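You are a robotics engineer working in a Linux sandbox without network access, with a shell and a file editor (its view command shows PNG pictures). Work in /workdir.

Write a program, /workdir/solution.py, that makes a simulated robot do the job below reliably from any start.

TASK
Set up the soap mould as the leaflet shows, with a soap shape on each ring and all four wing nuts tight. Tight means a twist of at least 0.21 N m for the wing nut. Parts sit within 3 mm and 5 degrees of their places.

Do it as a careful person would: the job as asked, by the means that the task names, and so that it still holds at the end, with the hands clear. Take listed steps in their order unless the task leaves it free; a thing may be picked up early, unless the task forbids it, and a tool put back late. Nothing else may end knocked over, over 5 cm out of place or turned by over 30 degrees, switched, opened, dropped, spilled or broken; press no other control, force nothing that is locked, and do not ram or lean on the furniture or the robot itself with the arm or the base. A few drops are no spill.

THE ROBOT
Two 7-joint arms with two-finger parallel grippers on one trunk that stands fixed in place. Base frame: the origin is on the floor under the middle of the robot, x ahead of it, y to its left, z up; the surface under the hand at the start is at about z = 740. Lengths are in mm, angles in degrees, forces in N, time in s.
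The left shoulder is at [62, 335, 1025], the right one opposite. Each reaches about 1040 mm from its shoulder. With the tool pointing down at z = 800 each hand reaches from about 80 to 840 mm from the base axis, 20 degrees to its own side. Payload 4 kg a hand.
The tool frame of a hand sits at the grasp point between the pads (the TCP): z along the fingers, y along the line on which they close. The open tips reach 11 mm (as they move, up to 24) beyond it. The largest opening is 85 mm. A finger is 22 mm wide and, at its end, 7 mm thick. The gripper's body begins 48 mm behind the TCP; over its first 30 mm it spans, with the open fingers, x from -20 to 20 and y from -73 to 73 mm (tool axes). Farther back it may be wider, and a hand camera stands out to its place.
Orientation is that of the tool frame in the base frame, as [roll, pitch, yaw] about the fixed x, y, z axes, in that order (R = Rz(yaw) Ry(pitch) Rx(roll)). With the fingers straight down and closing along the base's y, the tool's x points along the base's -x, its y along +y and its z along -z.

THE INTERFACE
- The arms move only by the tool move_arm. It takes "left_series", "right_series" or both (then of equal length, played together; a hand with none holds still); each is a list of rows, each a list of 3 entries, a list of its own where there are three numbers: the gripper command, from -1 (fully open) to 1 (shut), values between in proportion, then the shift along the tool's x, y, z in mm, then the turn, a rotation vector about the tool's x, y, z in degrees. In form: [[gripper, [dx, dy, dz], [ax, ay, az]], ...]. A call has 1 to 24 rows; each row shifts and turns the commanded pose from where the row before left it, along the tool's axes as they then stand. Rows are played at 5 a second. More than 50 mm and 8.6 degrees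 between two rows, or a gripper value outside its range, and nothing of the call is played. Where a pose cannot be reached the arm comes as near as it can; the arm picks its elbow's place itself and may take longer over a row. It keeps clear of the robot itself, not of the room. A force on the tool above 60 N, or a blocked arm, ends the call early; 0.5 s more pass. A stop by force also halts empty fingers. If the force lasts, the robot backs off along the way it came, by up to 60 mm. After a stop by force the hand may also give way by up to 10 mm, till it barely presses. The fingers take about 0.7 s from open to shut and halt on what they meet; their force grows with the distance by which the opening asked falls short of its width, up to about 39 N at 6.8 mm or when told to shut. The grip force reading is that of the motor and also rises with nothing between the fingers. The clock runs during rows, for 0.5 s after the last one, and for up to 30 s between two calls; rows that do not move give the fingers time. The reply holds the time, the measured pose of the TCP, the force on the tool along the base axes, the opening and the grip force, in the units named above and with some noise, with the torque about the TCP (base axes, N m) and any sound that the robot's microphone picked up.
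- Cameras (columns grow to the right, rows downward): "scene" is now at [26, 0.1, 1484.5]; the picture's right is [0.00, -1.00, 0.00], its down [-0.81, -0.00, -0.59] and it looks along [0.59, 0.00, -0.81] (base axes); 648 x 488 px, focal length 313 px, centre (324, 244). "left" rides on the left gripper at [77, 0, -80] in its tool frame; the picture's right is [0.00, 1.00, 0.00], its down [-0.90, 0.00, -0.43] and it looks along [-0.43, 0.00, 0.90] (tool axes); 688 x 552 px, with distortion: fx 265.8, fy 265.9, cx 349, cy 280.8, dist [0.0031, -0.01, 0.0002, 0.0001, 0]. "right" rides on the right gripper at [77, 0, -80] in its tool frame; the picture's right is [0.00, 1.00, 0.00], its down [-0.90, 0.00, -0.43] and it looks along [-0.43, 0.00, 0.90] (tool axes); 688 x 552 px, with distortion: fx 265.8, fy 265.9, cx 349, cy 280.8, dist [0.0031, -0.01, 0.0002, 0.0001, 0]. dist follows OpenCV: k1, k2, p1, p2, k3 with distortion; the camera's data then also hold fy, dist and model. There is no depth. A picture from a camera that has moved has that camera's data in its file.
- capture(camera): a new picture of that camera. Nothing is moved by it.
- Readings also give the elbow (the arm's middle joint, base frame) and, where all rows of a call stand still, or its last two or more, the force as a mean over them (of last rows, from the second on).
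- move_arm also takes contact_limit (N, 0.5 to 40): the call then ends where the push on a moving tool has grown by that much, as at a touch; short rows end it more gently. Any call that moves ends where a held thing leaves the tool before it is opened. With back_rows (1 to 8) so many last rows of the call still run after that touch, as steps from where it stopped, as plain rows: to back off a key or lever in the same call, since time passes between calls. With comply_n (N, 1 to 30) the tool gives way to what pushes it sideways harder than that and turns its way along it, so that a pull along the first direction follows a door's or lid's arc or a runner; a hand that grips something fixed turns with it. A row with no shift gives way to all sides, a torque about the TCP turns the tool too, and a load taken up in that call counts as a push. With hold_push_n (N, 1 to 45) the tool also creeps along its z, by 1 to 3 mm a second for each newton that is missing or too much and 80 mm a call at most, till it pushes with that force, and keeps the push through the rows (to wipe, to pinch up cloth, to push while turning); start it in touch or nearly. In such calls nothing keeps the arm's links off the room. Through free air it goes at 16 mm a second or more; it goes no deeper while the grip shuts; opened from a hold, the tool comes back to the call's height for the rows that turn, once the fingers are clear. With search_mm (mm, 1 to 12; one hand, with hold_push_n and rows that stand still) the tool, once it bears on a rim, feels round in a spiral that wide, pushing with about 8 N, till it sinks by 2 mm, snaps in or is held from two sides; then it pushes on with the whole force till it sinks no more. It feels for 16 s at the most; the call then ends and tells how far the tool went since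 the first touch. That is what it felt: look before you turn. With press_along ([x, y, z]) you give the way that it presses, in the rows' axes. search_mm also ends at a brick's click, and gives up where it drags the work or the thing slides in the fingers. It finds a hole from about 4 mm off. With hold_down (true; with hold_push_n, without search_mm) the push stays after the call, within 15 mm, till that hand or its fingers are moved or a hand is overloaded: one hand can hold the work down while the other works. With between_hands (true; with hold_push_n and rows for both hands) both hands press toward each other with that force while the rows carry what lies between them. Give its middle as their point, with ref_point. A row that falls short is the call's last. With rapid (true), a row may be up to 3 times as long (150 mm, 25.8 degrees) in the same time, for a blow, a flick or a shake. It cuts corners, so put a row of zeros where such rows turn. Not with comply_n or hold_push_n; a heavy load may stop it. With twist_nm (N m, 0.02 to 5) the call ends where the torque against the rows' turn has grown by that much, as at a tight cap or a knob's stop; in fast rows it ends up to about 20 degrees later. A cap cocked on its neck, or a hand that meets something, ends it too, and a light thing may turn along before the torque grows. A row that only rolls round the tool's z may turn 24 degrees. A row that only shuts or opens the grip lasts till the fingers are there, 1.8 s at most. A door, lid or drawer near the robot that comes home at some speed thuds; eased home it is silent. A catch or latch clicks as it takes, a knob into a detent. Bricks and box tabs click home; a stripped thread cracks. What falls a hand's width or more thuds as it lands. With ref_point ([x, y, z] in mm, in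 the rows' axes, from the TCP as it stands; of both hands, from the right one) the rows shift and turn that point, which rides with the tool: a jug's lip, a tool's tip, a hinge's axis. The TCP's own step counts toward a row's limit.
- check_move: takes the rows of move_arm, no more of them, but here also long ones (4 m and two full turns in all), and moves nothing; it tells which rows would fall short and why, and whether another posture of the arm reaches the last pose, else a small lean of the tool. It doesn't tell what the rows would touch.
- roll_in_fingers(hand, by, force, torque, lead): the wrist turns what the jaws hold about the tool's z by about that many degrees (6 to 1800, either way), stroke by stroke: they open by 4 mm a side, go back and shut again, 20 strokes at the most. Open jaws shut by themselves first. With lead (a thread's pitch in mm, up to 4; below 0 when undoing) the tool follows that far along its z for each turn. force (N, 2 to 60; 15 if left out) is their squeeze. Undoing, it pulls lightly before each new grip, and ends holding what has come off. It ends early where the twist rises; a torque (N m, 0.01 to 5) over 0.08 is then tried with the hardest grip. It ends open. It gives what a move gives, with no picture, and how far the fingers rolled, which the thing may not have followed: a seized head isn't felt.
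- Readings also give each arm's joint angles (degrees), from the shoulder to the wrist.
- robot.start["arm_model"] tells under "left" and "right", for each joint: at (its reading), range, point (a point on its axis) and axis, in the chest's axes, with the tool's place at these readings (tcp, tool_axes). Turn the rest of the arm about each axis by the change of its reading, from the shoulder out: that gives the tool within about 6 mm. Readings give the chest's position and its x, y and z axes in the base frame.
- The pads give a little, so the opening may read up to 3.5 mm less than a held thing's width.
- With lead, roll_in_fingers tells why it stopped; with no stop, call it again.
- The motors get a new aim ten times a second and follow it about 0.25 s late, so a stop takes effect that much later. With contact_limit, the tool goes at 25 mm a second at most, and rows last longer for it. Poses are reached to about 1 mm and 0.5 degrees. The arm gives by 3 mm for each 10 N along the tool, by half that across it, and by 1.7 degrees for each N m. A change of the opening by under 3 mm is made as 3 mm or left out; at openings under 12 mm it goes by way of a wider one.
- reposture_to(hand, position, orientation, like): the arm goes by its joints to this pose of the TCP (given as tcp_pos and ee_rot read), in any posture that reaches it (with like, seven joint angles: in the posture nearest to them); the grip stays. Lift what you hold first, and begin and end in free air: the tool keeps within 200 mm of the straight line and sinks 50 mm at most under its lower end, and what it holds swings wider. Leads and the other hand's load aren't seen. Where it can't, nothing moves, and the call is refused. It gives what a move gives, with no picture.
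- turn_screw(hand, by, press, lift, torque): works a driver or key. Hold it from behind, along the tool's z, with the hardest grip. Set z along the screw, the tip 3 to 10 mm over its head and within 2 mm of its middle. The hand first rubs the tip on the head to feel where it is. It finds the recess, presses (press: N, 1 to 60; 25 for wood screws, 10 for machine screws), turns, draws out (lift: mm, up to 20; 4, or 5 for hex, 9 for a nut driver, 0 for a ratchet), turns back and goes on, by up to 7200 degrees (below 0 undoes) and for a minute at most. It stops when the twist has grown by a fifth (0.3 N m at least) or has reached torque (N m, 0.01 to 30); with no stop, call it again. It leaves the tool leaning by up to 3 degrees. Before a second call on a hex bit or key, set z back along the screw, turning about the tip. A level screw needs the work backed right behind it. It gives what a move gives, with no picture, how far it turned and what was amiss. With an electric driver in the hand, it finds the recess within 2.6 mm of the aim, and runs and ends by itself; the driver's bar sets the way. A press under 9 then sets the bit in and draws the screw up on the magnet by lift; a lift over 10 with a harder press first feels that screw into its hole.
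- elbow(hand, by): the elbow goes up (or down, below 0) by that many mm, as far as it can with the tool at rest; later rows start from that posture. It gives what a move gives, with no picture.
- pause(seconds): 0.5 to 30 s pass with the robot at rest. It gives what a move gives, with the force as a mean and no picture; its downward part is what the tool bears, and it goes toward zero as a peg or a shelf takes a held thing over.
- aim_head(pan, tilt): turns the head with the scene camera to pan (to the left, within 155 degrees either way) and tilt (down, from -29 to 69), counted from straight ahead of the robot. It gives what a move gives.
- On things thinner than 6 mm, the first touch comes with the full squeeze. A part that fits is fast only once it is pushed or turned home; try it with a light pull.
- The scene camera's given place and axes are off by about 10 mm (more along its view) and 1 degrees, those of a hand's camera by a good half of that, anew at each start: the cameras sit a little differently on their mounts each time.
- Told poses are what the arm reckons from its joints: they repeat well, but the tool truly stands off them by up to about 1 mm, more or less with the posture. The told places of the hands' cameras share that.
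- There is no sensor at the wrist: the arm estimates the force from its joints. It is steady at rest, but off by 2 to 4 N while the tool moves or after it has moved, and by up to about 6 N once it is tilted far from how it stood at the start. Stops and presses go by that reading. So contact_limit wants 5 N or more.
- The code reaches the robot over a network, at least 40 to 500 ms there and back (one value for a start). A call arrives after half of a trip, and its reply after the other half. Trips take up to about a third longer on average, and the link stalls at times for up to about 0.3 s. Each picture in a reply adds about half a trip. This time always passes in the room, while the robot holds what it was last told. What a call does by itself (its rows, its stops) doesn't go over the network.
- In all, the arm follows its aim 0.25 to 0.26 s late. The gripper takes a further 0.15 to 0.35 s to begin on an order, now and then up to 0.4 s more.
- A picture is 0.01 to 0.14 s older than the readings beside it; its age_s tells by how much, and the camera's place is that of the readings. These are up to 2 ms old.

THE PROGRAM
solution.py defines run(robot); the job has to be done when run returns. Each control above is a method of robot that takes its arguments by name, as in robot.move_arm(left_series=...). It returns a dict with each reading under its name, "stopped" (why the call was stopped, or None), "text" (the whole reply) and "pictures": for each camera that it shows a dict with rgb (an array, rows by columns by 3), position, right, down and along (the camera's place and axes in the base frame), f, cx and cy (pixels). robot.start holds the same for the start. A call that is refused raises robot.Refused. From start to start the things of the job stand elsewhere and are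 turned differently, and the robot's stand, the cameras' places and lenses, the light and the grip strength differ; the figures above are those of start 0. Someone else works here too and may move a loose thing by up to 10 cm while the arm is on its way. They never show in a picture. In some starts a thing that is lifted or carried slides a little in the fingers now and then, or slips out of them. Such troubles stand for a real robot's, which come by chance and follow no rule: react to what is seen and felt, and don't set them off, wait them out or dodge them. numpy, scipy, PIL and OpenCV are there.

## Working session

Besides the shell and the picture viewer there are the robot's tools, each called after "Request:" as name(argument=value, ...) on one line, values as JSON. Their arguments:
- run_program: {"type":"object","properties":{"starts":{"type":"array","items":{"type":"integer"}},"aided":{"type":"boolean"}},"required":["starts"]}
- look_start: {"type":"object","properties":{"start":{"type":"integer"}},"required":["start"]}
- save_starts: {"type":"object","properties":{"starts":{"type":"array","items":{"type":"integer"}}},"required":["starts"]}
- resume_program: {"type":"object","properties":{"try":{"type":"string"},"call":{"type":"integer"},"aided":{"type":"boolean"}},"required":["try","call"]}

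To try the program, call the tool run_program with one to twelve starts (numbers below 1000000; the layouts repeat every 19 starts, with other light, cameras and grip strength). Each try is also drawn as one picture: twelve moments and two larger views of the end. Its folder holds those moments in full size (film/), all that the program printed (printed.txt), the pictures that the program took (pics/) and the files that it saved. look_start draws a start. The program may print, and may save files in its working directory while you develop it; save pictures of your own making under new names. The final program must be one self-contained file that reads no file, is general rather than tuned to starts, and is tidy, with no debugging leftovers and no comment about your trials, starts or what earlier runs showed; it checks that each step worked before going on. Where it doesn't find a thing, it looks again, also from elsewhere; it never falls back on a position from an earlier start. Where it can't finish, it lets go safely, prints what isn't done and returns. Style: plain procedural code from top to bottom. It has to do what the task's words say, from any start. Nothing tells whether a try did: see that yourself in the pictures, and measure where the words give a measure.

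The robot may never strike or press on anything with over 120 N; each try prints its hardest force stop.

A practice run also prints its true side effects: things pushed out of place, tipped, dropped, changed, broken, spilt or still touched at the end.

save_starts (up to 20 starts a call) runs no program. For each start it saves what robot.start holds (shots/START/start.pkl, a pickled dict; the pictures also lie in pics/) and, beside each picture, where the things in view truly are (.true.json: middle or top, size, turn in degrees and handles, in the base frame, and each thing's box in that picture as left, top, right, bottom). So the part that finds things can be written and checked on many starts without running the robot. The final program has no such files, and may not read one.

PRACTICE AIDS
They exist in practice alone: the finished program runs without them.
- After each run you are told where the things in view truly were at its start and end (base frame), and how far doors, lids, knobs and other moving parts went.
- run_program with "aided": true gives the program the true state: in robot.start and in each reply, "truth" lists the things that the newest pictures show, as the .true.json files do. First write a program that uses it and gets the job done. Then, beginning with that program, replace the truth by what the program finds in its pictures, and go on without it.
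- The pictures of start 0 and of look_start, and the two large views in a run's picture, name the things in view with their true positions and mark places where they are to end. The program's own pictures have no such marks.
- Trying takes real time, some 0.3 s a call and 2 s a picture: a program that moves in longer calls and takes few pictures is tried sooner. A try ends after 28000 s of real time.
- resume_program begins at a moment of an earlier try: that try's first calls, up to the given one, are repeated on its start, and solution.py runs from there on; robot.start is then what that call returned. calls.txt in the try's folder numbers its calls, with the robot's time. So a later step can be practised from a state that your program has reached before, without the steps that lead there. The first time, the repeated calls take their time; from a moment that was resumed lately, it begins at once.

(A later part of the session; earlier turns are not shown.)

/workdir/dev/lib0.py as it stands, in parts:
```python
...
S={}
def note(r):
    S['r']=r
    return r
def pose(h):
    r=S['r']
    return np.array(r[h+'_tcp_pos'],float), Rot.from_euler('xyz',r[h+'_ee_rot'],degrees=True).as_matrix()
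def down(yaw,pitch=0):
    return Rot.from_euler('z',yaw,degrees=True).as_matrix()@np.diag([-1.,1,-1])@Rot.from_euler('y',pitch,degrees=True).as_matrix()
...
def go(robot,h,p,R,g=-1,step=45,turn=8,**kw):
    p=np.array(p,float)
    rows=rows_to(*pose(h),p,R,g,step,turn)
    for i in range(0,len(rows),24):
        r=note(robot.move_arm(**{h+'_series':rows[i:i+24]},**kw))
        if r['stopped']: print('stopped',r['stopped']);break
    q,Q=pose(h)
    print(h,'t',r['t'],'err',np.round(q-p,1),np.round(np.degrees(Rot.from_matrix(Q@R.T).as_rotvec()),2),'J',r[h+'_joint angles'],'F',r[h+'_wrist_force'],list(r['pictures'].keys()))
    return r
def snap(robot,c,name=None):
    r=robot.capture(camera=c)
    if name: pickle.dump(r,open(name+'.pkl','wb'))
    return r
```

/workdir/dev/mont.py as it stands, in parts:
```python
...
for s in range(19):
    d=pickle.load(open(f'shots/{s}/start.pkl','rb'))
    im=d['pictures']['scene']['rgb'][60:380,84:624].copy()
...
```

View /workdir/dev/g.png

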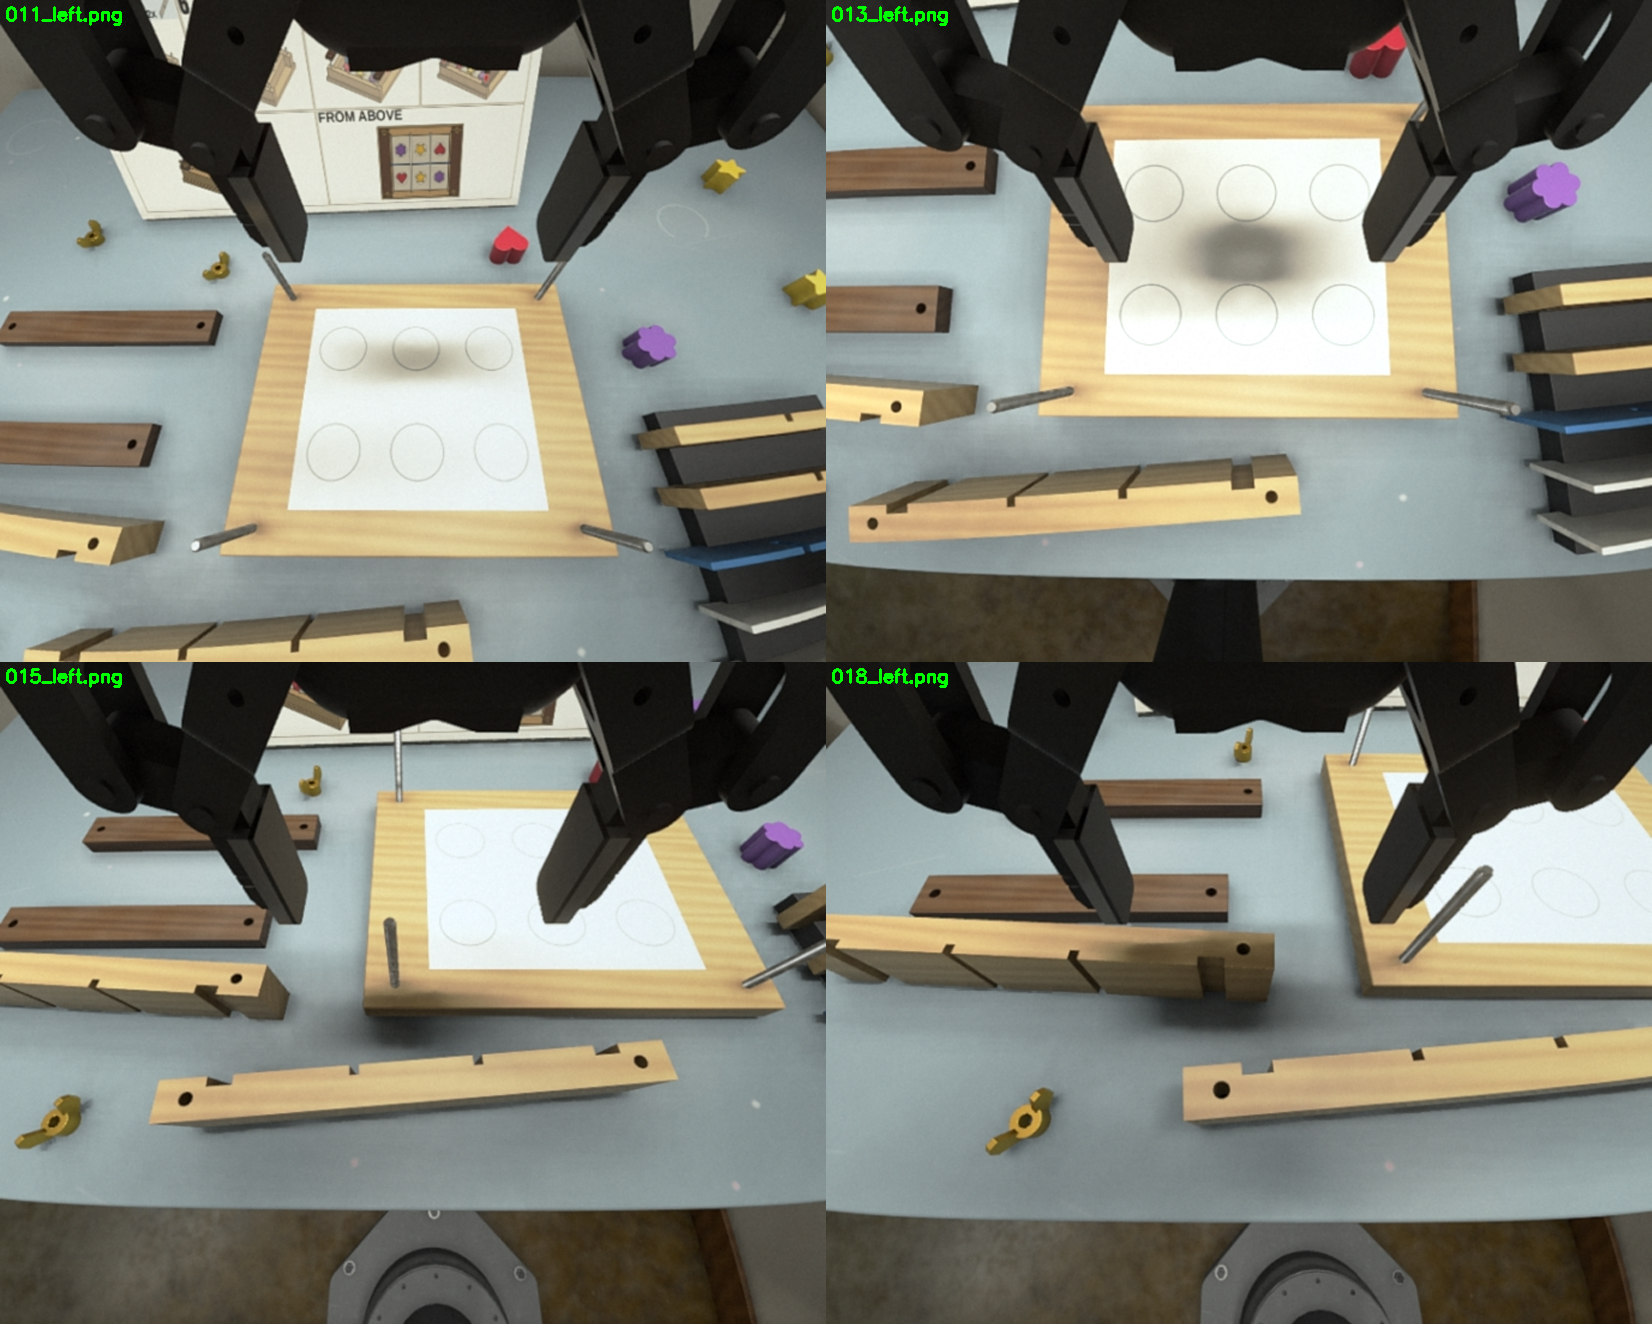

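View /workdir/dev/g2.png

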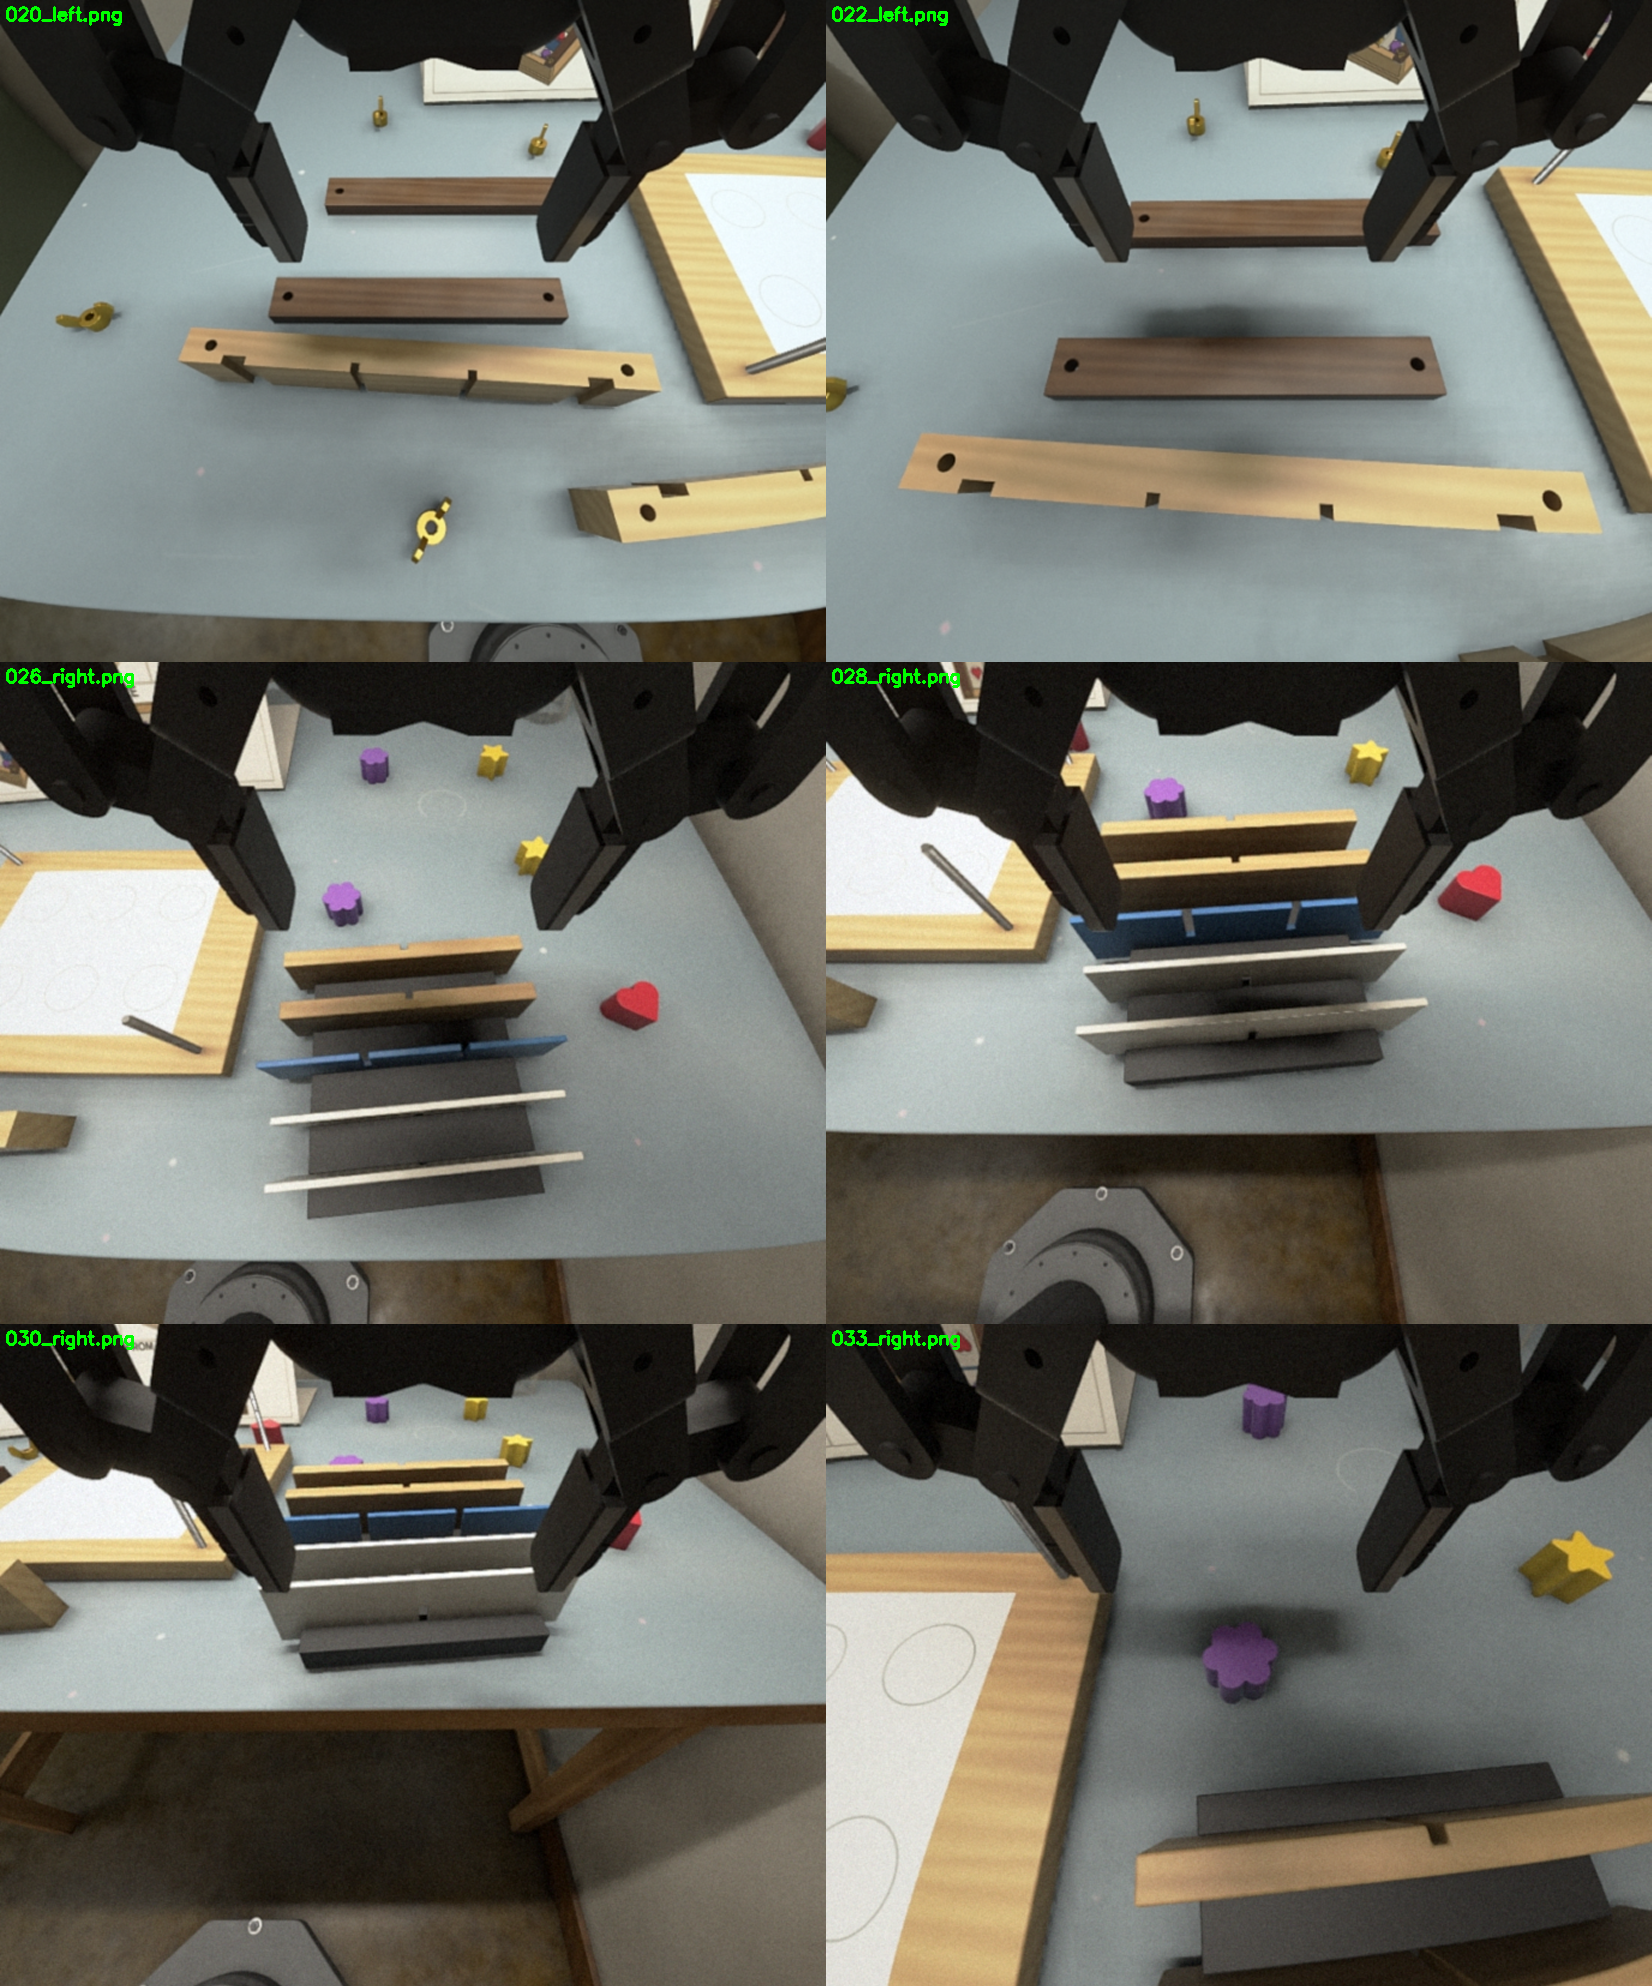

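```bash
cd /workdir; cat > dev/cam0.py <<'E'
import numpy as np, cv2, pickle, json
from scipy.spatial.transform import Rotation as Rot
def load(png):
    j=json.load(open(png[:-4]+'.json'))
    j['rgb']=cv2.imread(png)[:,:,::-1].copy()
    return j
def camera(pic,corr=np.zeros(6)):
    R=np.array([pic['right'],pic['down'],pic['along']],float).T
    u,_,vt=np.linalg.svd(R);R=u@vt
    p=np.array(pic['position'],float)+R@corr[:3]
    R=R@Rot.from_rotvec(corr[3:6]).as_matrix()
    s=1+(corr[6] if len(corr)>6 else 0)
    return dict(p=p,R=R,f=np.array([pic['f'],pic.get('fy',pic['f'])])*s,c=np.array([pic['cx'],pic['cy']]),k=np.array(pic.get('dist',np.zeros(5))),rgb=pic['rgb'])
def project(cam,X):
    Y=(X-cam['p'])@cam['R']
    z=np.maximum(Y[...,2],1e-3)
    x,y=Y[...,0]/z,Y[...,1]/z
    r2=np.minimum(x*x+y*y,4.0)
    k1,k2,p1,p2,k3=cam['k']
    s=1+r2*(k1+r2*(k2+r2*k3))
    return np.stack([x*s+2*p1*x*y+p2*(r2+2*x*x),y*s+p1*(r2+2*y*y)+2*p2*x*y],-1)*cam['f']+cam['c']
def ortho(cam,c,yaw,hw,hh,res):
    a=np.radians(yaw);ex=np.array([np.cos(a),np.sin(a),0]);ey=np.array([-np.sin(a),np.cos(a),0])
    u,v=np.meshgrid(np.arange(-hw,hw+1e-6,res),np.arange(hh,-hh-1e-6,-res))
    X=np.array(c)+u[...,None]*ex+v[...,None]*ey
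    uv=project(cam,X).astype(np.float32)
    return cv2.remap(cam['rgb'],uv[...,0],uv[...,1],cv2.INTER_CUBIC)
def ticks(im,hw,hh,res,step=10):
    im=im.copy()
    for x in range(-int(hw//step)*step,int(hw)+1,step):
        px=int(round((x+hw)/res));cv2.line(im,(px,0),(px,8),(0,255,0),1)
        if x%(2*step)==0: cv2.putText(im,str(x),(px-10,20),0,0.35,(0,160,0),1)
    for y in range(-int(hh//step)*step,int(hh)+1,step):
        py=int(round((hh-y)/res));cv2.line(im,(0,py),(8,py),(0,255,0),1)
        if y%(2*step)==0: cv2.putText(im,str(y),(10,py+3),0,0.35,(0,160,0),1)
    return im
E
cat > dev/t1.py <<'E'
import sys; sys.path.insert(0,'dev')
from cam0 import *
P='runs/003_start0/pics/'
o=[]
for f,c,yaw,hw,hh in [('013_left',[543,-50,755],-90,150,120),('022_left',[452,263,780],87,150,20),('022_left',[507,260,752],90,150,25),('033_right',[516,-307,788],-85,150,20),('028_right',[444,-313,788],-85,150,20)]:
    o.append(ticks(ortho(camera(load(P+f+'.png')),c,yaw,hw,hh,0.25),hw,hh,0.25))
cv2.imwrite('dev/g.png',np.vstack(o)[:,:,::-1])
E
python3 dev/t1.py
```

```text
(no output)
```

View /workdir/dev/g.png

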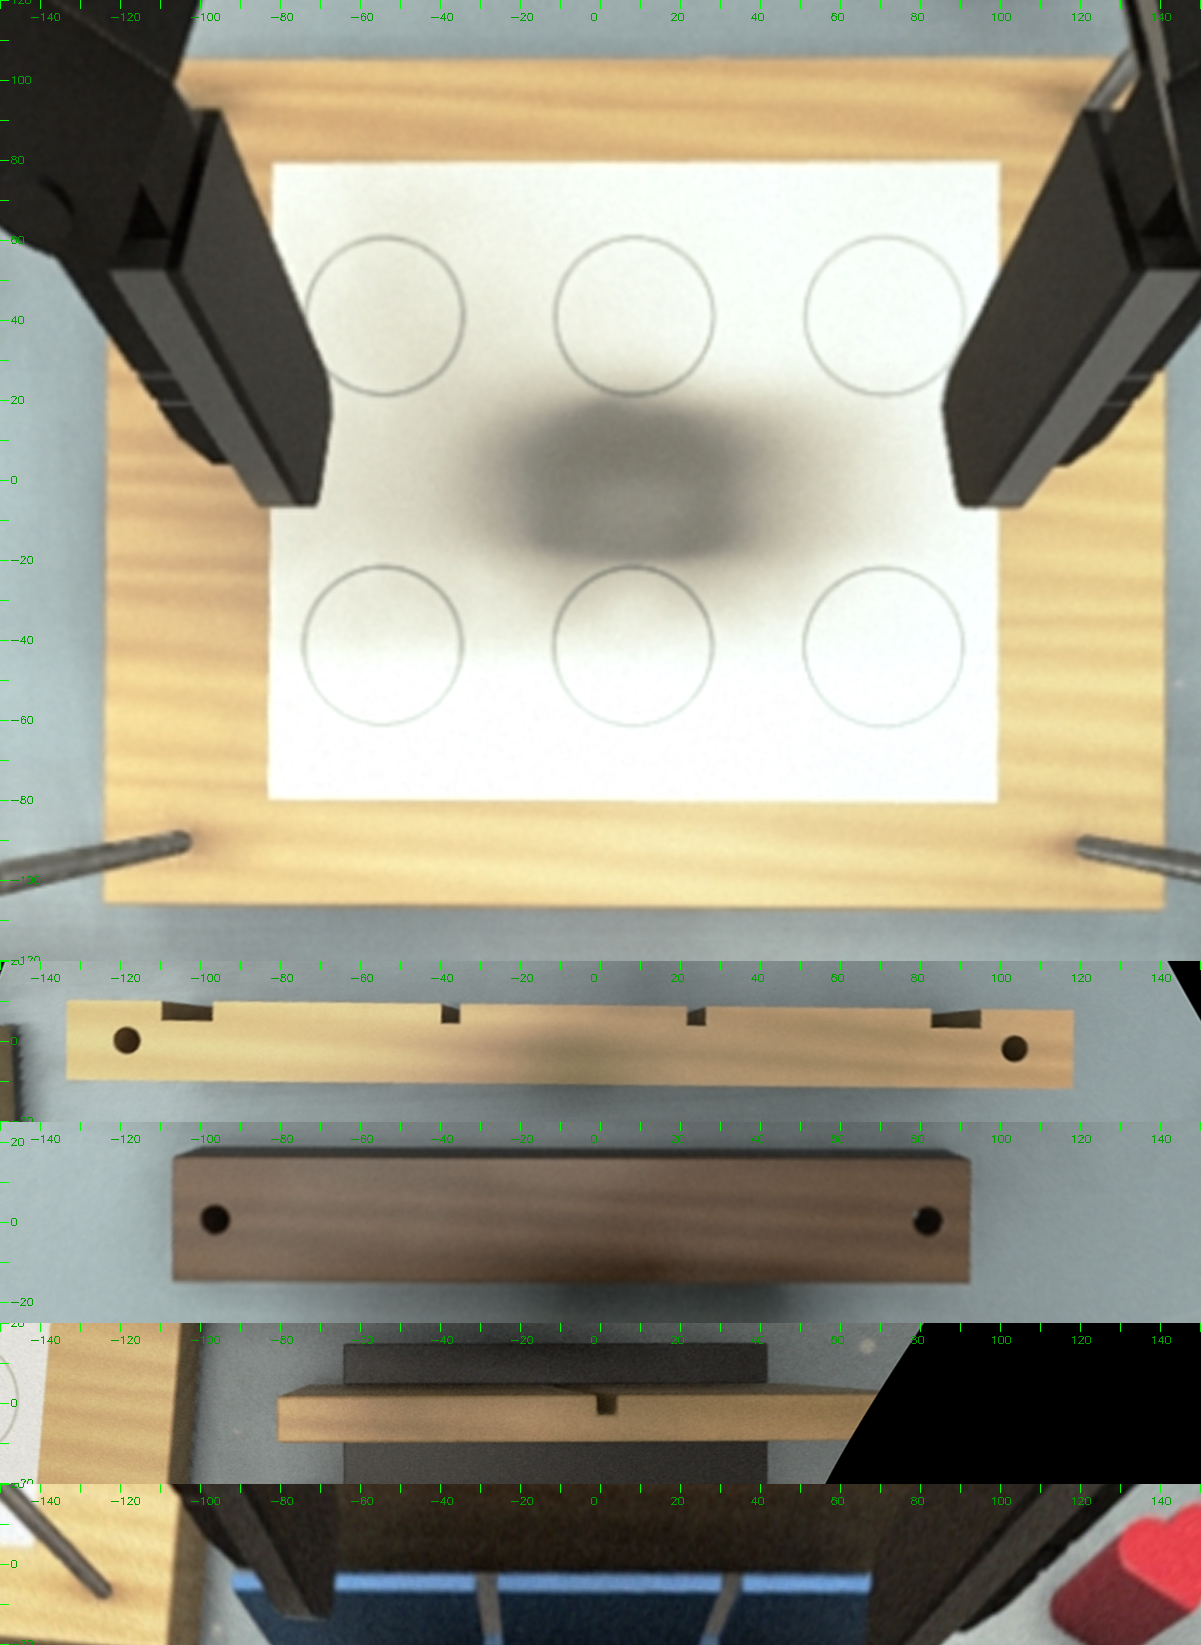

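```bash
cd /workdir; cat dev/lib0.py > solution.py; cat >> solution.py <<'E'
def small(robot,h,d,a,n=0):
    p0,R0=pose(h)
    r=note(robot.move_arm(**{h+'_series':[[-1,d,a]]+[[-1,[0,0,0],[0,0,0]]]*n}))
    p,R=pose(h)
    print('small',d,a,n,'->',np.round(R0.T@(p-p0),2),np.round(np.degrees(Rot.from_matrix(R0.T@R).as_rotvec()),2),p,r[h+'_ee_rot'],r[h+'_wrist_force'],r[h+'_wrist_torque'])
def run(robot):
    note(robot.start)
    B=np.array([543,-50,755.])
    go(robot,'right',[400,-450,1050],down(0))
    for h in ('left','right'):
        for yaw,pitch,hz,back in [(0,25,230,0),(0,0,150,70),(-60,15,200,30),(-120,15,160,30),(-60,0,110,0),(30,15,200,30),(80,15,160,30),(0,-15,150,100)]:
            if h=='right': yaw=-yaw
            R=down(yaw,pitch)
            c=B+[0,0,hz+80]+down(yaw)[:,0]*back
            r=go(robot,h,c-R@[77,0,-80],R)
            snap(robot,h)
        if h=='left':
            go(robot,h,[543,30,900],down(0))
            for n in (0,0,3): small(robot,h,[0,0,0],[0,0,0],n)
            for d in ([.3,0,0],[.3,0,0],[.3,0,0],[-.3,0,0],[-.3,0,0],[0,.3,0],[0,.3,0],[0,-.3,0],[1,0,0],[0,1,0],[0,0,1],[0,0,5],[0,0,5],[0,0,5],[0,0,-15]):
                small(robot,h,d,[0,0,0])
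            for a in ([0,0,.2],[0,0,.2],[0,0,-.2],[0,0,-.2],[.2,0,0],[.2,0,0],[0,.2,0],[0,.2,0]):
                small(robot,h,[0,0,0],a)
            for i in range(3):
                note(robot.pause(seconds=0.5)); print(pose(h)[0],S['r']['left_ee_rot'])
            for g in (-1,-.5,0,.5,.8,1):
                r=note(robot.move_arm(left_series=[[g,[0,0,0],[0,0,0]]])); print(g,r['t'],r['left_grip_width'],r['left_gripper_force']); snap(robot,h)
            go(robot,h,[400,400,1050],down(0))
E
```

```text
(no output)
```

Request:
run_program(starts=[0])

```text
start 0: the program ran to its end; ended at 76 s after 76 calls; force stops 0; side effects: none; picture: runs/004_start0/film.png
truly, at the start (base frame, mm): mould base middle [543.0, -50.0, 781.0], turned -90.0 degrees; long divider middle [444.0, -313.0, 768.0], turned -85.0 degrees; long wall middle [390.0, 49.0, 760.0], turned -85.0 degrees; end wall middle [478.0, -310.0, 768.0], turned -85.0 degrees; cross divider middle [380.0, -318.0, 768.0], turned -85.0 degrees; clamp bar middle [507.0, 260.0, 746.0], turned -90.0 degrees; long wall middle [452.0, 263.0, 760.0], turned 87.0 degrees; end wall middle [516.0, -307.0, 768.0], turned -85.0 degrees; cross divider middle [412.0, -316.0, 768.0], turned -85.0 degrees; clamp bar middle [609.0, 235.0, 746.0], turned 90.0 degrees; soap heart middle [486.0, -482.0, 752.0], turned -69.0 degrees; soap star middle [799.0, -412.0, 752.0], turned 163.0 degrees; soap flower middle [792.0, -272.0, 752.0], turned 72.0 degrees; soap flower middle [586.0, -252.0, 752.0], turned 10.0 degrees; soap star middle [644.0, -432.0, 752.0], turned -32.0 degrees; soap heart middle [698.0, -145.0, 752.0], turned 91.0 degrees
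truly, at the end (base frame, mm): mould base middle [543.0, -50.0, 781.0], turned -90.0 degrees; long divider middle [444.0, -313.0, 768.0], turned -85.0 degrees; long wall middle [390.0, 49.0, 760.0], turned -85.0 degrees; end wall middle [478.0, -310.0, 768.0], turned -85.0 degrees; cross divider middle [380.0, -318.0, 768.0], turned -85.0 degrees; clamp bar middle [507.0, 260.0, 746.0], turned -90.0 degrees; long wall middle [452.0, 263.0, 760.0], turned 87.0 degrees; end wall middle [516.0, -307.0, 768.0], turned -85.0 degrees; cross divider middle [412.0, -316.0, 768.0], turned -85.0 degrees; clamp bar middle [609.0, 235.0, 746.0], turned 90.0 degrees; soap heart middle [486.0, -482.0, 752.0], turned -69.0 degrees; soap star middle [799.0, -412.0, 752.0], turned 163.0 degrees; soap flower middle [792.0, -272.0, 752.0], turned 72.0 degrees; soap flower middle [586.0, -252.0, 752.0], turned 10.0 degrees; soap star middle [644.0, -432.0, 752.0], turned -32.0 degrees; soap heart middle [698.0, -145.0, 752.0], turned 91.0 degrees
 0.0, 180.0] [-0.4, -0.5, 0.7] [0.11, -0.25, -0.04]
small [0, 0, 0] [0, 0, 0.2] 0 -> [0.2 0.  0.3] [ 0.   0.1 -0. ] [541.9  31.8 899.5] [-179.7, -0.1, 180.0] [-0.4, -0.7, 0.8] [0.14, -0.24, -0.05]
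small [0, 0, 0] [0, 0, 0.2] 0 -> [0. 0. 0.] [0. 0. 0.] [541.9  31.8 899.5] [-179.7, -0.1, 180.0] [-0.5, -0.5, 0.8] [0.1, -0.25, -0.04]
small [0, 0, 0] [0, 0, -0.2] 0 -> [0. 0. 0.] [0. 0. 0.] [541.9  31.8 899.5] [-179.7, -0.1, 180.0] [-0.5, -0.6, 0.6] [0.13, -0.26, -0.05]
small [0, 0, 0] [0, 0, -0.2] 0 -> [0. 0. 0.] [0. 0. 0.] [541.9  31.8 899.5] [-179.7, -0.1, 180.0] [-0.2, -0.5, 0.9] [0.12, -0.22, -0.05]
small [0, 0, 0] [0.2, 0, 0] 0 -> [ 0.1 -0.6  0.1] [0. 0. 0.] [541.8  31.2 899.4] [-179.7, -0.1, 180.0] [-0.8, -0.5, 0.2] [0.11, -0.28, -0.07]
small [0, 0, 0] [0.2, 0, 0] 0 -> [ 0.   0.1 -0. ] [0. 0. 0.] [541.8  31.3 899.4] [-179.7, -0.1, 180.0] [-0.8, -0.6, 0.4] [0.12, -0.29, -0.07]
small [0, 0, 0] [0, 0.2, 0] 0 -> [0. 0. 0.] [0. 0. 0.] [541.8  31.3 899.4] [-179.7, -0.1, 180.0] [-0.9, -0.6, 0.3] [0.12, -0.31, -0.07]
small [0, 0, 0] [0, 0.2, 0] 0 -> [0. 0. 0.] [0. 0. 0.] [541.8  31.3 899.4] [-179.7, -0.1, 180.0] [-0.6, -0.6, 0.4] [0.12, -0.27, -0.06]
[541.8  31.3 899.4] [-179.7, -0.1, 180.0]
[541.8  31.3 899.4] [-179.7, -0.1, 180.0]
[541.8  31.3 899.4] [-179.7, -0.1, 180.0]
-1 47.0 85.2 0.1
-0.5 48.5 64.4 0.0
0 49.8 42.4 0.0
0.5 51.1 21.2 0.1
0.8 52.4 8.8 0.1
1 53.8 0.0 31.4
left t 57.2 err [0.3 0.3 0.9] [-0.   0.  -0.2] J [-64.0, 50.0, -110.5, 97.8, 46.9, 100.3, 134.8] F [-1.4, -0.6, 2.2] []
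right t 61.2 err [ -8.3 -16.6   3.1] [-0.09 -1.2   0.14] J [18.7, 64.8, -25.8, 20.1, 11.4, 117.8, 149.2] F [-1.5, -0.7, 2.4] []
right t 62.8 err [0.6 0.1 0.6] [ 0.1 -0.1  0. ] J [12.8, 45.6, -33.5, 71.8, 24.8, 69.5, 133.3] F [0.6, 0.8, 0.0] []
right t 65.8 err [-1.5 -1.1 -2.6] [ 0.58 -0.58 -2.75] J [15.6, 72.6, -91.5, 44.1, 77.9, 117.6, 175.7] F [-0.3, -1.8, 0.5] []
right t 66.7 err [20.6 -1.4 35.8] [  1.14  -0.74 -62.22] J [15.2, 72.6, -91.5, 45.7, 77.8, 117.0, 175.0] F [-1.8, -0.9, -0.6] []
right t 67.8 err [-0.6  0.1  1.2] [-0.48  0.16 -0.1 ] J [10.5, 78.4, -94.3, 56.3, 82.7, 100.4, 172.1] F [1.2, 0.1, 0.0] []
right t 70.8 err [ 0.8 -0.2 -1. ] [ 0.27  0.08 -0.05] J [-1.7, 71.1, -90.5, 54.1, 59.2, 102.3, 92.8] F [-2.7, -0.7, -1.3] []
right t 73.0 err [ 0.2 -0.9  0. ] [0.1  0.02 0.1 ] J [-14.7, 67.7, -86.1, 80.4, 58.6, 77.9, 36.1] F [-2.2, -0.2, 2.4] []
right t 75.8 err [-0.8  0.6 -1. ] [ 0.1  -0.1   0.23] J [-3.4, 63.0, -88.8, 88.3, 78.0, 88.2, 95.3] F [-0.6, 0.5, 0.3] []
```

```bash
cd /workdir; cat runs/004_start0/printed.txt; ls runs/004_start0/pics/*.png
```

```text
stopped stopped in row 4 (right hand): the arm was blocked (upper arm on something outside); the commanded pose is now the measured one
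right t 1.5 err [ 7.9 26.5  1. ] [ 0.  -0.2  0.4] J [-70.5, 40.1, -98.6, 95.8, 39.6, 90.9, 150.6] F [-1.0, 0.9, 0.4] []
left t 3.5 err [-31.7  30.6  28.5] [-0.19 -6.3   0.07] J [29.1, 63.6, -14.1, 14.4, 1.5, 117.7, 143.4] F [-1.8, -0.1, 1.6] []
left t 5.8 err [-0.5  0.  -1. ] [-0.3  0.1  0.1] J [31.7, 50.0, -14.1, 56.7, 10.9, 74.4, 136.1] F [-0.2, 0.4, 1.5] []
left t 9.1 err [-1.   4.9 -8. ] [-1.83 -3.23 14.05] J [32.7, 72.6, -78.9, 18.4, 74.4, 114.7, 174.6] F [-0.9, -1.3, 1.7] []
left t 10.3 err [20.5  5.3 30. ] [-3.44 -2.09 70.28] J [32.0, 75.0, -94.5, 21.4, 89.4, 117.4, 175.6] F [-0.5, -0.6, 0.9] []
left t 12.1 err [-17.4  29.7  34.4] [5.83 2.97 6.25] J [29.5, 77.5, -97.4, 28.0, 90.7, 111.0, 175.5] F [-1.2, -0.2, 1.7] []
left t 15.1 err [-0.8  0.3  0.4] [-0.18  0.13 -0.17] J [14.1, 74.3, -95.9, 37.8, 69.0, 107.0, 92.3] F [-1.7, 0.3, 0.8] []
left t 17.2 err [ 0.9 -0.1  0.5] [ 0.16 -0.23  0.05] J [-0.4, 74.7, -94.3, 70.3, 70.1, 85.9, 28.2] F [-0.6, 1.0, 0.7] []
left t 20.3 err [-0.3 -0.1 -1.3] [ 0.   0.1 -0.1] J [12.0, 68.7, -90.7, 73.6, 84.6, 95.6, 94.9] F [-1.5, -0.8, 1.3] []
left t 21.5 err [0.2 0.4 0.4] [-0.2 -0.3 -0. ] J [1.8, 73.4, -94.7, 70.9, 76.0, 99.4, 105.3] F [-1.7, 1.2, 1.0] []
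small [0, 0, 0] [0, 0, 0] 0 -> [-0.  -0.2 -0.1] [ 0.1  0.4 -0. ] [543.2  30.2 900.5] [-179.7, -0.1, 180.0] [-1.5, -0.7, 0.8] [0.07, -0.3, -0.11]
small [0, 0, 0] [0, 0, 0] 0 -> [ 0.  -0.  -0.2] [0. 0. 0.] [543.2  30.2 900.7] [-179.7, -0.1, 180.0] [-1.4, -0.6, 0.8] [0.05, -0.29, -0.11]
small [0, 0, 0] [0, 0, 0] 3 -> [-0.   0.   0.1] [0. 0. 0.] [543.2  30.2 900.6] [-179.7, -0.1, 180.0] [-1.4, -0.5, 0.8] [0.04, -0.29, -0.1]
small [0.3, 0, 0] [0, 0, 0] 0 -> [0. 0. 0.] [0. 0. 0.] [543.2  30.2 900.6] [-179.7, -0.1, 180.0] [-1.7, -0.6, 0.8] [0.05, -0.32, -0.1]
small [0.3, 0, 0] [0, 0, 0] 0 -> [0. 0. 0.] [0. 0. 0.] [543.2  30.2 900.6] [-179.7, -0.1, 180.0] [-1.6, -0.6, 0.8] [0.04, -0.32, -0.11]
small [0.3, 0, 0] [0, 0, 0] 0 -> [ 1.1  0.4 -0. ] [0. 0. 0.] [542.1  30.6 900.6] [-179.7, -0.1, 180.0] [-0.9, -1.3, 2.0] [0.13, -0.17, -0.13]
small [-0.3, 0, 0] [0, 0, 0] 0 -> [-0.  -0.1  0. ] [0. 0. 0.] [542.1  30.5 900.6] [-179.7, -0.1, 180.0] [-0.7, -1.5, 1.9] [0.16, -0.14, -0.12]
small [-0.3, 0, 0] [0, 0, 0] 0 -> [-0.9 -0.7  0.1] [0. 0. 0.] [543.   29.8 900.5] [-179.7, -0.1, 180.0] [-1.4, -0.6, 2.0] [0.07, -0.29, -0.06]
small [0, 0.3, 0] [0, 0, 0] 0 -> [-0.   0.3  0.2] [0. 0. 0.] [543.   30.1 900.3] [-179.7, -0.1, 180.0] [-1.5, -0.6, 2.0] [0.07, -0.3, -0.07]
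small [0, 0.3, 0] [0, 0, 0] 0 -> [ 0.   0.4 -0. ] [0. 0. 0.] [543.   30.5 900.3] [-179.7, -0.1, 180.0] [-1.5, -0.5, 2.0] [0.06, -0.3, -0.07]
small [0, -0.3, 0] [0, 0, 0] 0 -> [ 0.  -0.1 -0.1] [0. 0. 0.] [543.   30.4 900.4] [-179.7, -0.1, 180.0] [-1.5, -0.7, 1.8] [0.08, -0.3, -0.07]
small [1, 0, 0] [0, 0, 0] 0 -> [ 0.9  0.3 -0. ] [0. 0. 0.] [542.1  30.7 900.4] [-179.7, -0.1, 180.0] [-0.3, 0.4, 1.3] [-0.04, -0.19, -0.01]
small [0, 1, 0] [0, 0, 0] 0 -> [0.2 0.9 0.1] [0. 0. 0.] [541.9  31.6 900.3] [-179.7, -0.1, 180.0] [-0.6, -0.5, 1.1] [0.09, -0.26, -0.06]
small [0, 0, 1] [0, 0, 0] 0 -> [-0.   0.2  0.9] [0. 0. 0.] [541.9  31.8 899.4] [-179.7, -0.1, 180.0] [-0.4, -0.6, 1.0] [0.1, -0.26, -0.04]
small [0, 0, 5] [0, 0, 0] 0 -> [-0.11 -0.37  5.6 ] [0. 0. 0.] [542.   31.4 893.8] [-179.7, -0.1, 180.0] [-1.6, -0.4, 2.1] [0.06, -0.32, -0.04]
small [0, 0, 5] [0, 0, 0] 0 -> [0.19 0.62 4.7 ] [-0.1 -0.   0. ] [541.8  32.  889.1] [-179.8, -0.1, 180.0] [-1.5, -1.2, 1.3] [0.14, -0.29, 0.02]
small [0, 0, 5] [0, 0, 0] 0 -> [-0.21 -0.08  5.  ] [ 0.1  0.  -0. ] [542.   31.9 884.1] [-179.7, -0.1, 180.0] [-0.5, 0.0, 1.2] [-0.02, -0.17, -0.03]
small [0, 0, -15] [0, 0, 0] 0 -> [ -0.07  -0.18 -15.7 ] [-0.  -0.1  0. ] [542.1  31.8 899.8] [-179.7, 0.0, 180.0] [-0.4, -0.5, 0.7] [0.11, -0.25, -0.04]
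small [0, 0, 0] [0, 0, 0.2] 0 -> [0.2 0.  0.3] [ 0.   0.1 -0. ] [541.9  31.8 899.5] [-179.7, -0.1, 180.0] [-0.4, -0.7, 0.8] [0.14, -0.24, -0.05]
small [0, 0, 0] [0, 0, 0.2] 0 -> [0. 0. 0.] [0. 0. 0.] [541.9  31.8 899.5] [-179.7, -0.1, 180.0] [-0.5, -0.5, 0.8] [0.1, -0.25, -0.04]
small [0, 0, 0] [0, 0, -0.2] 0 -> [0. 0. 0.] [0. 0. 0.] [541.9  31.8 899.5] [-179.7, -0.1, 180.0] [-0.5, -0.6, 0.6] [0.13, -0.26, -0.05]
small [0, 0, 0] [0, 0, -0.2] 0 -> [0. 0. 0.] [0. 0. 0.] [541.9  31.8 899.5] [-179.7, -0.1, 180.0] [-0.2, -0.5, 0.9] [0.12, -0.22, -0.05]
small [0, 0, 0] [0.2, 0, 0] 0 -> [ 0.1 -0.6  0.1] [0. 0. 0.] [541.8  31.2 899.4] [-179.7, -0.1, 180.0] [-0.8, -0.5, 0.2] [0.11, -0.28, -0.07]
small [0, 0, 0] [0.2, 0, 0] 0 -> [ 0.   0.1 -0. ] [0. 0. 0.] [541.8  31.3 899.4] [-179.7, -0.1, 180.0] [-0.8, -0.6, 0.4] [0.12, -0.29, -0.07]
small [0, 0, 0] [0, 0.2, 0] 0 -> [0. 0. 0.] [0. 0. 0.] [541.8  31.3 899.4] [-179.7, -0.1, 180.0] [-0.9, -0.6, 0.3] [0.12, -0.31, -0.07]
small [0, 0, 0] [0, 0.2, 0] 0 -> [0. 0. 0.] [0. 0. 0.] [541.8  31.3 899.4] [-179.7, -0.1, 180.0] [-0.6, -0.6, 0.4] [0.12, -0.27, -0.06]
[541.8  31.3 899.4] [-179.7, -0.1, 180.0]
[541.8  31.3 899.4] [-179.7, -0.1, 180.0]
[541.8  31.3 899.4] [-179.7, -0.1, 180.0]
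-1 47.0 85.2 0.1
-0.5 48.5 64.4 0.0
0 49.8 42.4 0.0
0.5 51.1 21.2 0.1
0.8 52.4 8.8 0.1
1 53.8 0.0 31.4
left t 57.2 err [0.3 0.3 0.9] [-0.   0.  -0.2] J [-64.0, 50.0, -110.5, 97.8, 46.9, 100.3, 134.8] F [-1.4, -0.6, 2.2] []
right t 61.2 err [ -8.3 -16.6   3.1] [-0.09 -1.2   0.14] J [18.7, 64.8, -25.8, 20.1, 11.4, 117.8, 149.2] F [-1.5, -0.7, 2.4] []
right t 62.8 err [0.6 0.1 0.6] [ 0.1 -0.1  0. ] J [12.8, 45.6, -33.5, 71.8, 24.8, 69.5, 133.3] F [0.6, 0.8, 0.0] []
right t 65.8 err [-1.5 -1.1 -2.6] [ 0.58 -0.58 -2.75] J [15.6, 72.6, -91.5, 44.1, 77.9, 117.6, 175.7] F [-0.3, -1.8, 0.5] []
right t 66.7 err [20.6 -1.4 35.8] [  1.14  -0.74 -62.22] J [15.2, 72.6, -91.5, 45.7, 77.8, 117.0, 175.0] F [-1.8, -0.9, -0.6] []
right t 67.8 err [-0.6  0.1  1.2] [-0.48  0.16 -0.1 ] J [10.5, 78.4, -94.3, 56.3, 82.7, 100.4, 172.1] F [1.2, 0.1, 0.0] []
right t 70.8 err [ 0.8 -0.2 -1. ] [ 0.27  0.08 -0.05] J [-1.7, 71.1, -90.5, 54.1, 59.2, 102.3, 92.8] F [-2.7, -0.7, -1.3] []
right t 73.0 err [ 0.2 -0.9  0. ] [0.1  0.02 0.1 ] J [-14.7, 67.7, -86.1, 80.4, 58.6, 77.9, 36.1] F [-2.2, -0.2, 2.4] []
right t 75.8 err [-0.8  0.6 -1. ] [ 0.1  -0.1   0.23] J [-3.4, 63.0, -88.8, 88.3, 78.0, 88.2, 95.3] F [-0.6, 0.5, 0.3] []
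runs/004_start0/pics/000_left.png
runs/004_start0/pics/000_right.png
runs/004_start0/pics/000_scene.png
runs/004_start0/pics/003_left.png
runs/004_start0/pics/006_left.png
runs/004_start0/pics/008_left.png
runs/004_start0/pics/010_left.png
runs/004_start0/pics/013_left.png
runs/004_start0/pics/015_left.png
runs/004_start0/pics/018_left.png
runs/004_start0/pics/020_left.png
runs/004_start0/pics/057_left.png
runs/004_start0/pics/059_left.png
runs/004_start0/pics/062_left.png
runs/004_start0/pics/064_left.png
runs/004_start0/pics/066_left.png
runs/004_start0/pics/068_left.png
runs/004_start0/pics/072_right.png
runs/004_start0/pics/075_right.png
runs/004_start0/pics/077_right.png
runs/004_start0/pics/079_right.png
runs/004_start0/pics/081_right.png
runs/004_start0/pics/084_right.png
runs/004_start0/pics/087_right.png
runs/004_start0/pics/089_right.png
```

```bash
cd /workdir; cat > dev/t2.py <<'E'
import sys; sys.path.insert(0,'dev')
from cam0 import *
o=[]
for s in [0,2,4,5,9,10,13,14,18]:
    d=pickle.load(open(f'shots/{s}/start.pkl','rb'))
    cam=camera(d['pictures']['scene'])
    res=3;hw=930;hh=540
    im=ortho(cam,[600,0,740],-90,hw,hh,res).copy()
    for y in range(-900,901,100):
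        px=int((hw-y)/res);cv2.line(im,(px,0),(px,400),(0,255,0) if y==0 else (90,90,90),1) if y%300==0 else None
        cv2.putText(im,str(y//100),(px-5,355),0,0.4,(0,255,0),1)
    for x in range(100,1101,100):
        py=int((hh-(x-600))/res);cv2.putText(im,str(x//100),(2,py+4),0,0.4,(0,255,0),1)
    cv2.putText(im,str(s),(25,25),0,0.8,(0,255,0),2)
    o.append(im)
for s in range(19):
    d=pickle.load(open(f'shots/{s}/start.pkl','rb'))
    print(s,d['right_elbow'],d['right_joint angles'],d['left_elbow'],d['left_joint angles'],d['pictures']['scene']['f'])
cv2.imwrite('dev/g.png',np.vstack([np.hstack(o[i:i+3]) for i in (0,3,6)])[:,:,::-1])
E
python3 dev/t2.py
```

```text
0 [218.1, -526.1, 1362.1] [-48.5, 37.5, -89.6, 92.1, 37.6, 88.1, 137.6] [214.9, 278.8, 1412.8] [20.2, 23.1, -20.0, 72.7, 7.7, 85.5, 140.6] 313.0
1 [212.1, -463.1, 1394.0] [-38.4, 29.5, -75.7, 81.2, 28.5, 90.7, 145.1] [193.0, 319.9, 1424.0] [7.2, 18.9, -29.9, 78.0, 9.3, 85.4, 143.6] 308.6
2 [196.0, -486.0, 1392.1] [-46.0, 30.2, -82.5, 84.3, 30.0, 91.1, 145.2] [301.1, 278.9, 1366.0] [13.3, 36.2, -27.4, 67.7, 16.0, 79.7, 141.0] 261.6
3 [255.0, -464.9, 1373.0] [-32.5, 35.1, -73.7, 86.9, 33.8, 83.2, 137.7] [216.2, 276.1, 1411.9] [20.9, 23.4, -18.3, 77.0, 7.2, 80.7, 141.1] 310.9
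4 [200.9, -346.0, 1421.0] [-3.5, 20.2, -41.9, 85.8, 13.6, 79.2, 140.8] [211.0, 460.1, 1396.2] [-37.9, 29.0, -68.8, 91.1, 27.5, 79.0, 146.1] 291.4
5 [170.0, -360.0, 1430.0] [-11.6, 16.3, -45.8, 85.4, 11.7, 83.2, 145.5] [222.0, 367.9, 1411.1] [-10.9, 23.7, -34.3, 87.5, 13.7, 73.0, 154.7] 297.5
6 [170.2, -418.1, 1421.0] [-34.7, 20.4, -73.6, 89.8, 19.7, 84.5, 140.3] [206.0, 439.1, 1404.1] [-33.2, 26.5, -82.1, 85.4, 26.2, 90.6, 132.2] 304.6
7 [259.1, -431.9, 1381.1] [-24.8, 32.8, -61.5, 87.9, 29.2, 76.8, 140.5] [173.9, 345.1, 1429.1] [-4.3, 16.4, -38.2, 84.3, 10.1, 82.6, 145.8] 331.4
8 [193.0, -476.2, 1397.0] [-44.5, 28.8, -79.9, 82.2, 28.2, 92.0, 147.1] [206.1, 290.9, 1417.0] [17.2, 21.4, -21.5, 73.0, 7.7, 87.0, 142.2] 300.1
9 [229.0, -506.0, 1368.1] [-43.6, 36.2, -85.0, 89.4, 36.1, 87.5, 138.1] [282.9, 308.0, 1380.9] [7.4, 32.6, -29.3, 72.6, 15.6, 78.7, 144.2] 256.6
10 [240.0, -321.0, 1404.9] [5.1, 24.8, 44.2, 81.7, -17.2, 80.4, -140.7] [163.9, 244.0, 1424.2] [41.9, 18.7, -3.3, 83.6, 1.1, 77.8, 134.7] 250.3
11 [190.0, -532.9, 1370.1] [119.9, -35.8, 82.7, 95.3, 35.5, 89.9, 141.1] [295.9, 278.0, 1368.9] [13.9, 35.5, -28.4, 61.2, 16.0, 86.8, 141.4] 271.5
12 [208.1, -501.0, 1380.0] [-46.5, 33.3, -75.9, 87.3, 32.4, 84.6, 149.7] [209.2, 338.1, 1417.9] [-0.3, 21.3, -39.3, 86.3, 13.7, 77.3, 139.9] 286.5
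13 [262.0, -497.0, 1354.3] [-37.6, 39.2, -67.6, 82.4, 36.3, 82.0, 149.9] [214.9, 287.0, 1413.8] [17.6, 22.8, -22.2, 76.6, 8.4, 82.3, 140.7] 243.5
14 [255.9, -380.0, 1394.2] [-12.3, 29.3, -49.1, 76.5, 21.9, 83.6, 144.7] [155.1, 330.8, 1435.1] [3.0, 13.5, -25.2, 87.9, 5.8, 80.0, 151.4] 322.5
15 [244.1, -429.8, 1389.9] [-26.1, 30.7, -65.6, 78.9, 27.6, 87.6, 142.6] [258.1, 368.0, 1394.1] [-8.8, 29.3, -44.0, 77.6, 20.1, 80.9, 145.3] 291.1
16 [196.2, -407.9, 1415.0] [-26.9, 22.5, -51.0, 87.4, 17.7, 78.5, 154.7] [228.1, 335.0, 1411.0] [0.9, 24.1, -42.9, 82.1, 16.3, 80.1, 136.1] 258.4
17 [164.9, -297.0, 1430.9] [21.6, 14.4, 53.1, 92.4, -11.7, 79.1, -147.1] [163.0, 250.0, 1424.9] [40.2, 18.1, -4.9, 83.4, 1.6, 78.5, 134.8] 286.7
18 [184.9, -414.8, 1418.2] [-30.5, 21.8, -71.8, 88.8, 20.9, 84.4, 138.1] [284.7, 344.0, 1380.1] [-1.7, 33.0, -41.8, 73.9, 21.6, 80.9, 141.2] 248.4
```

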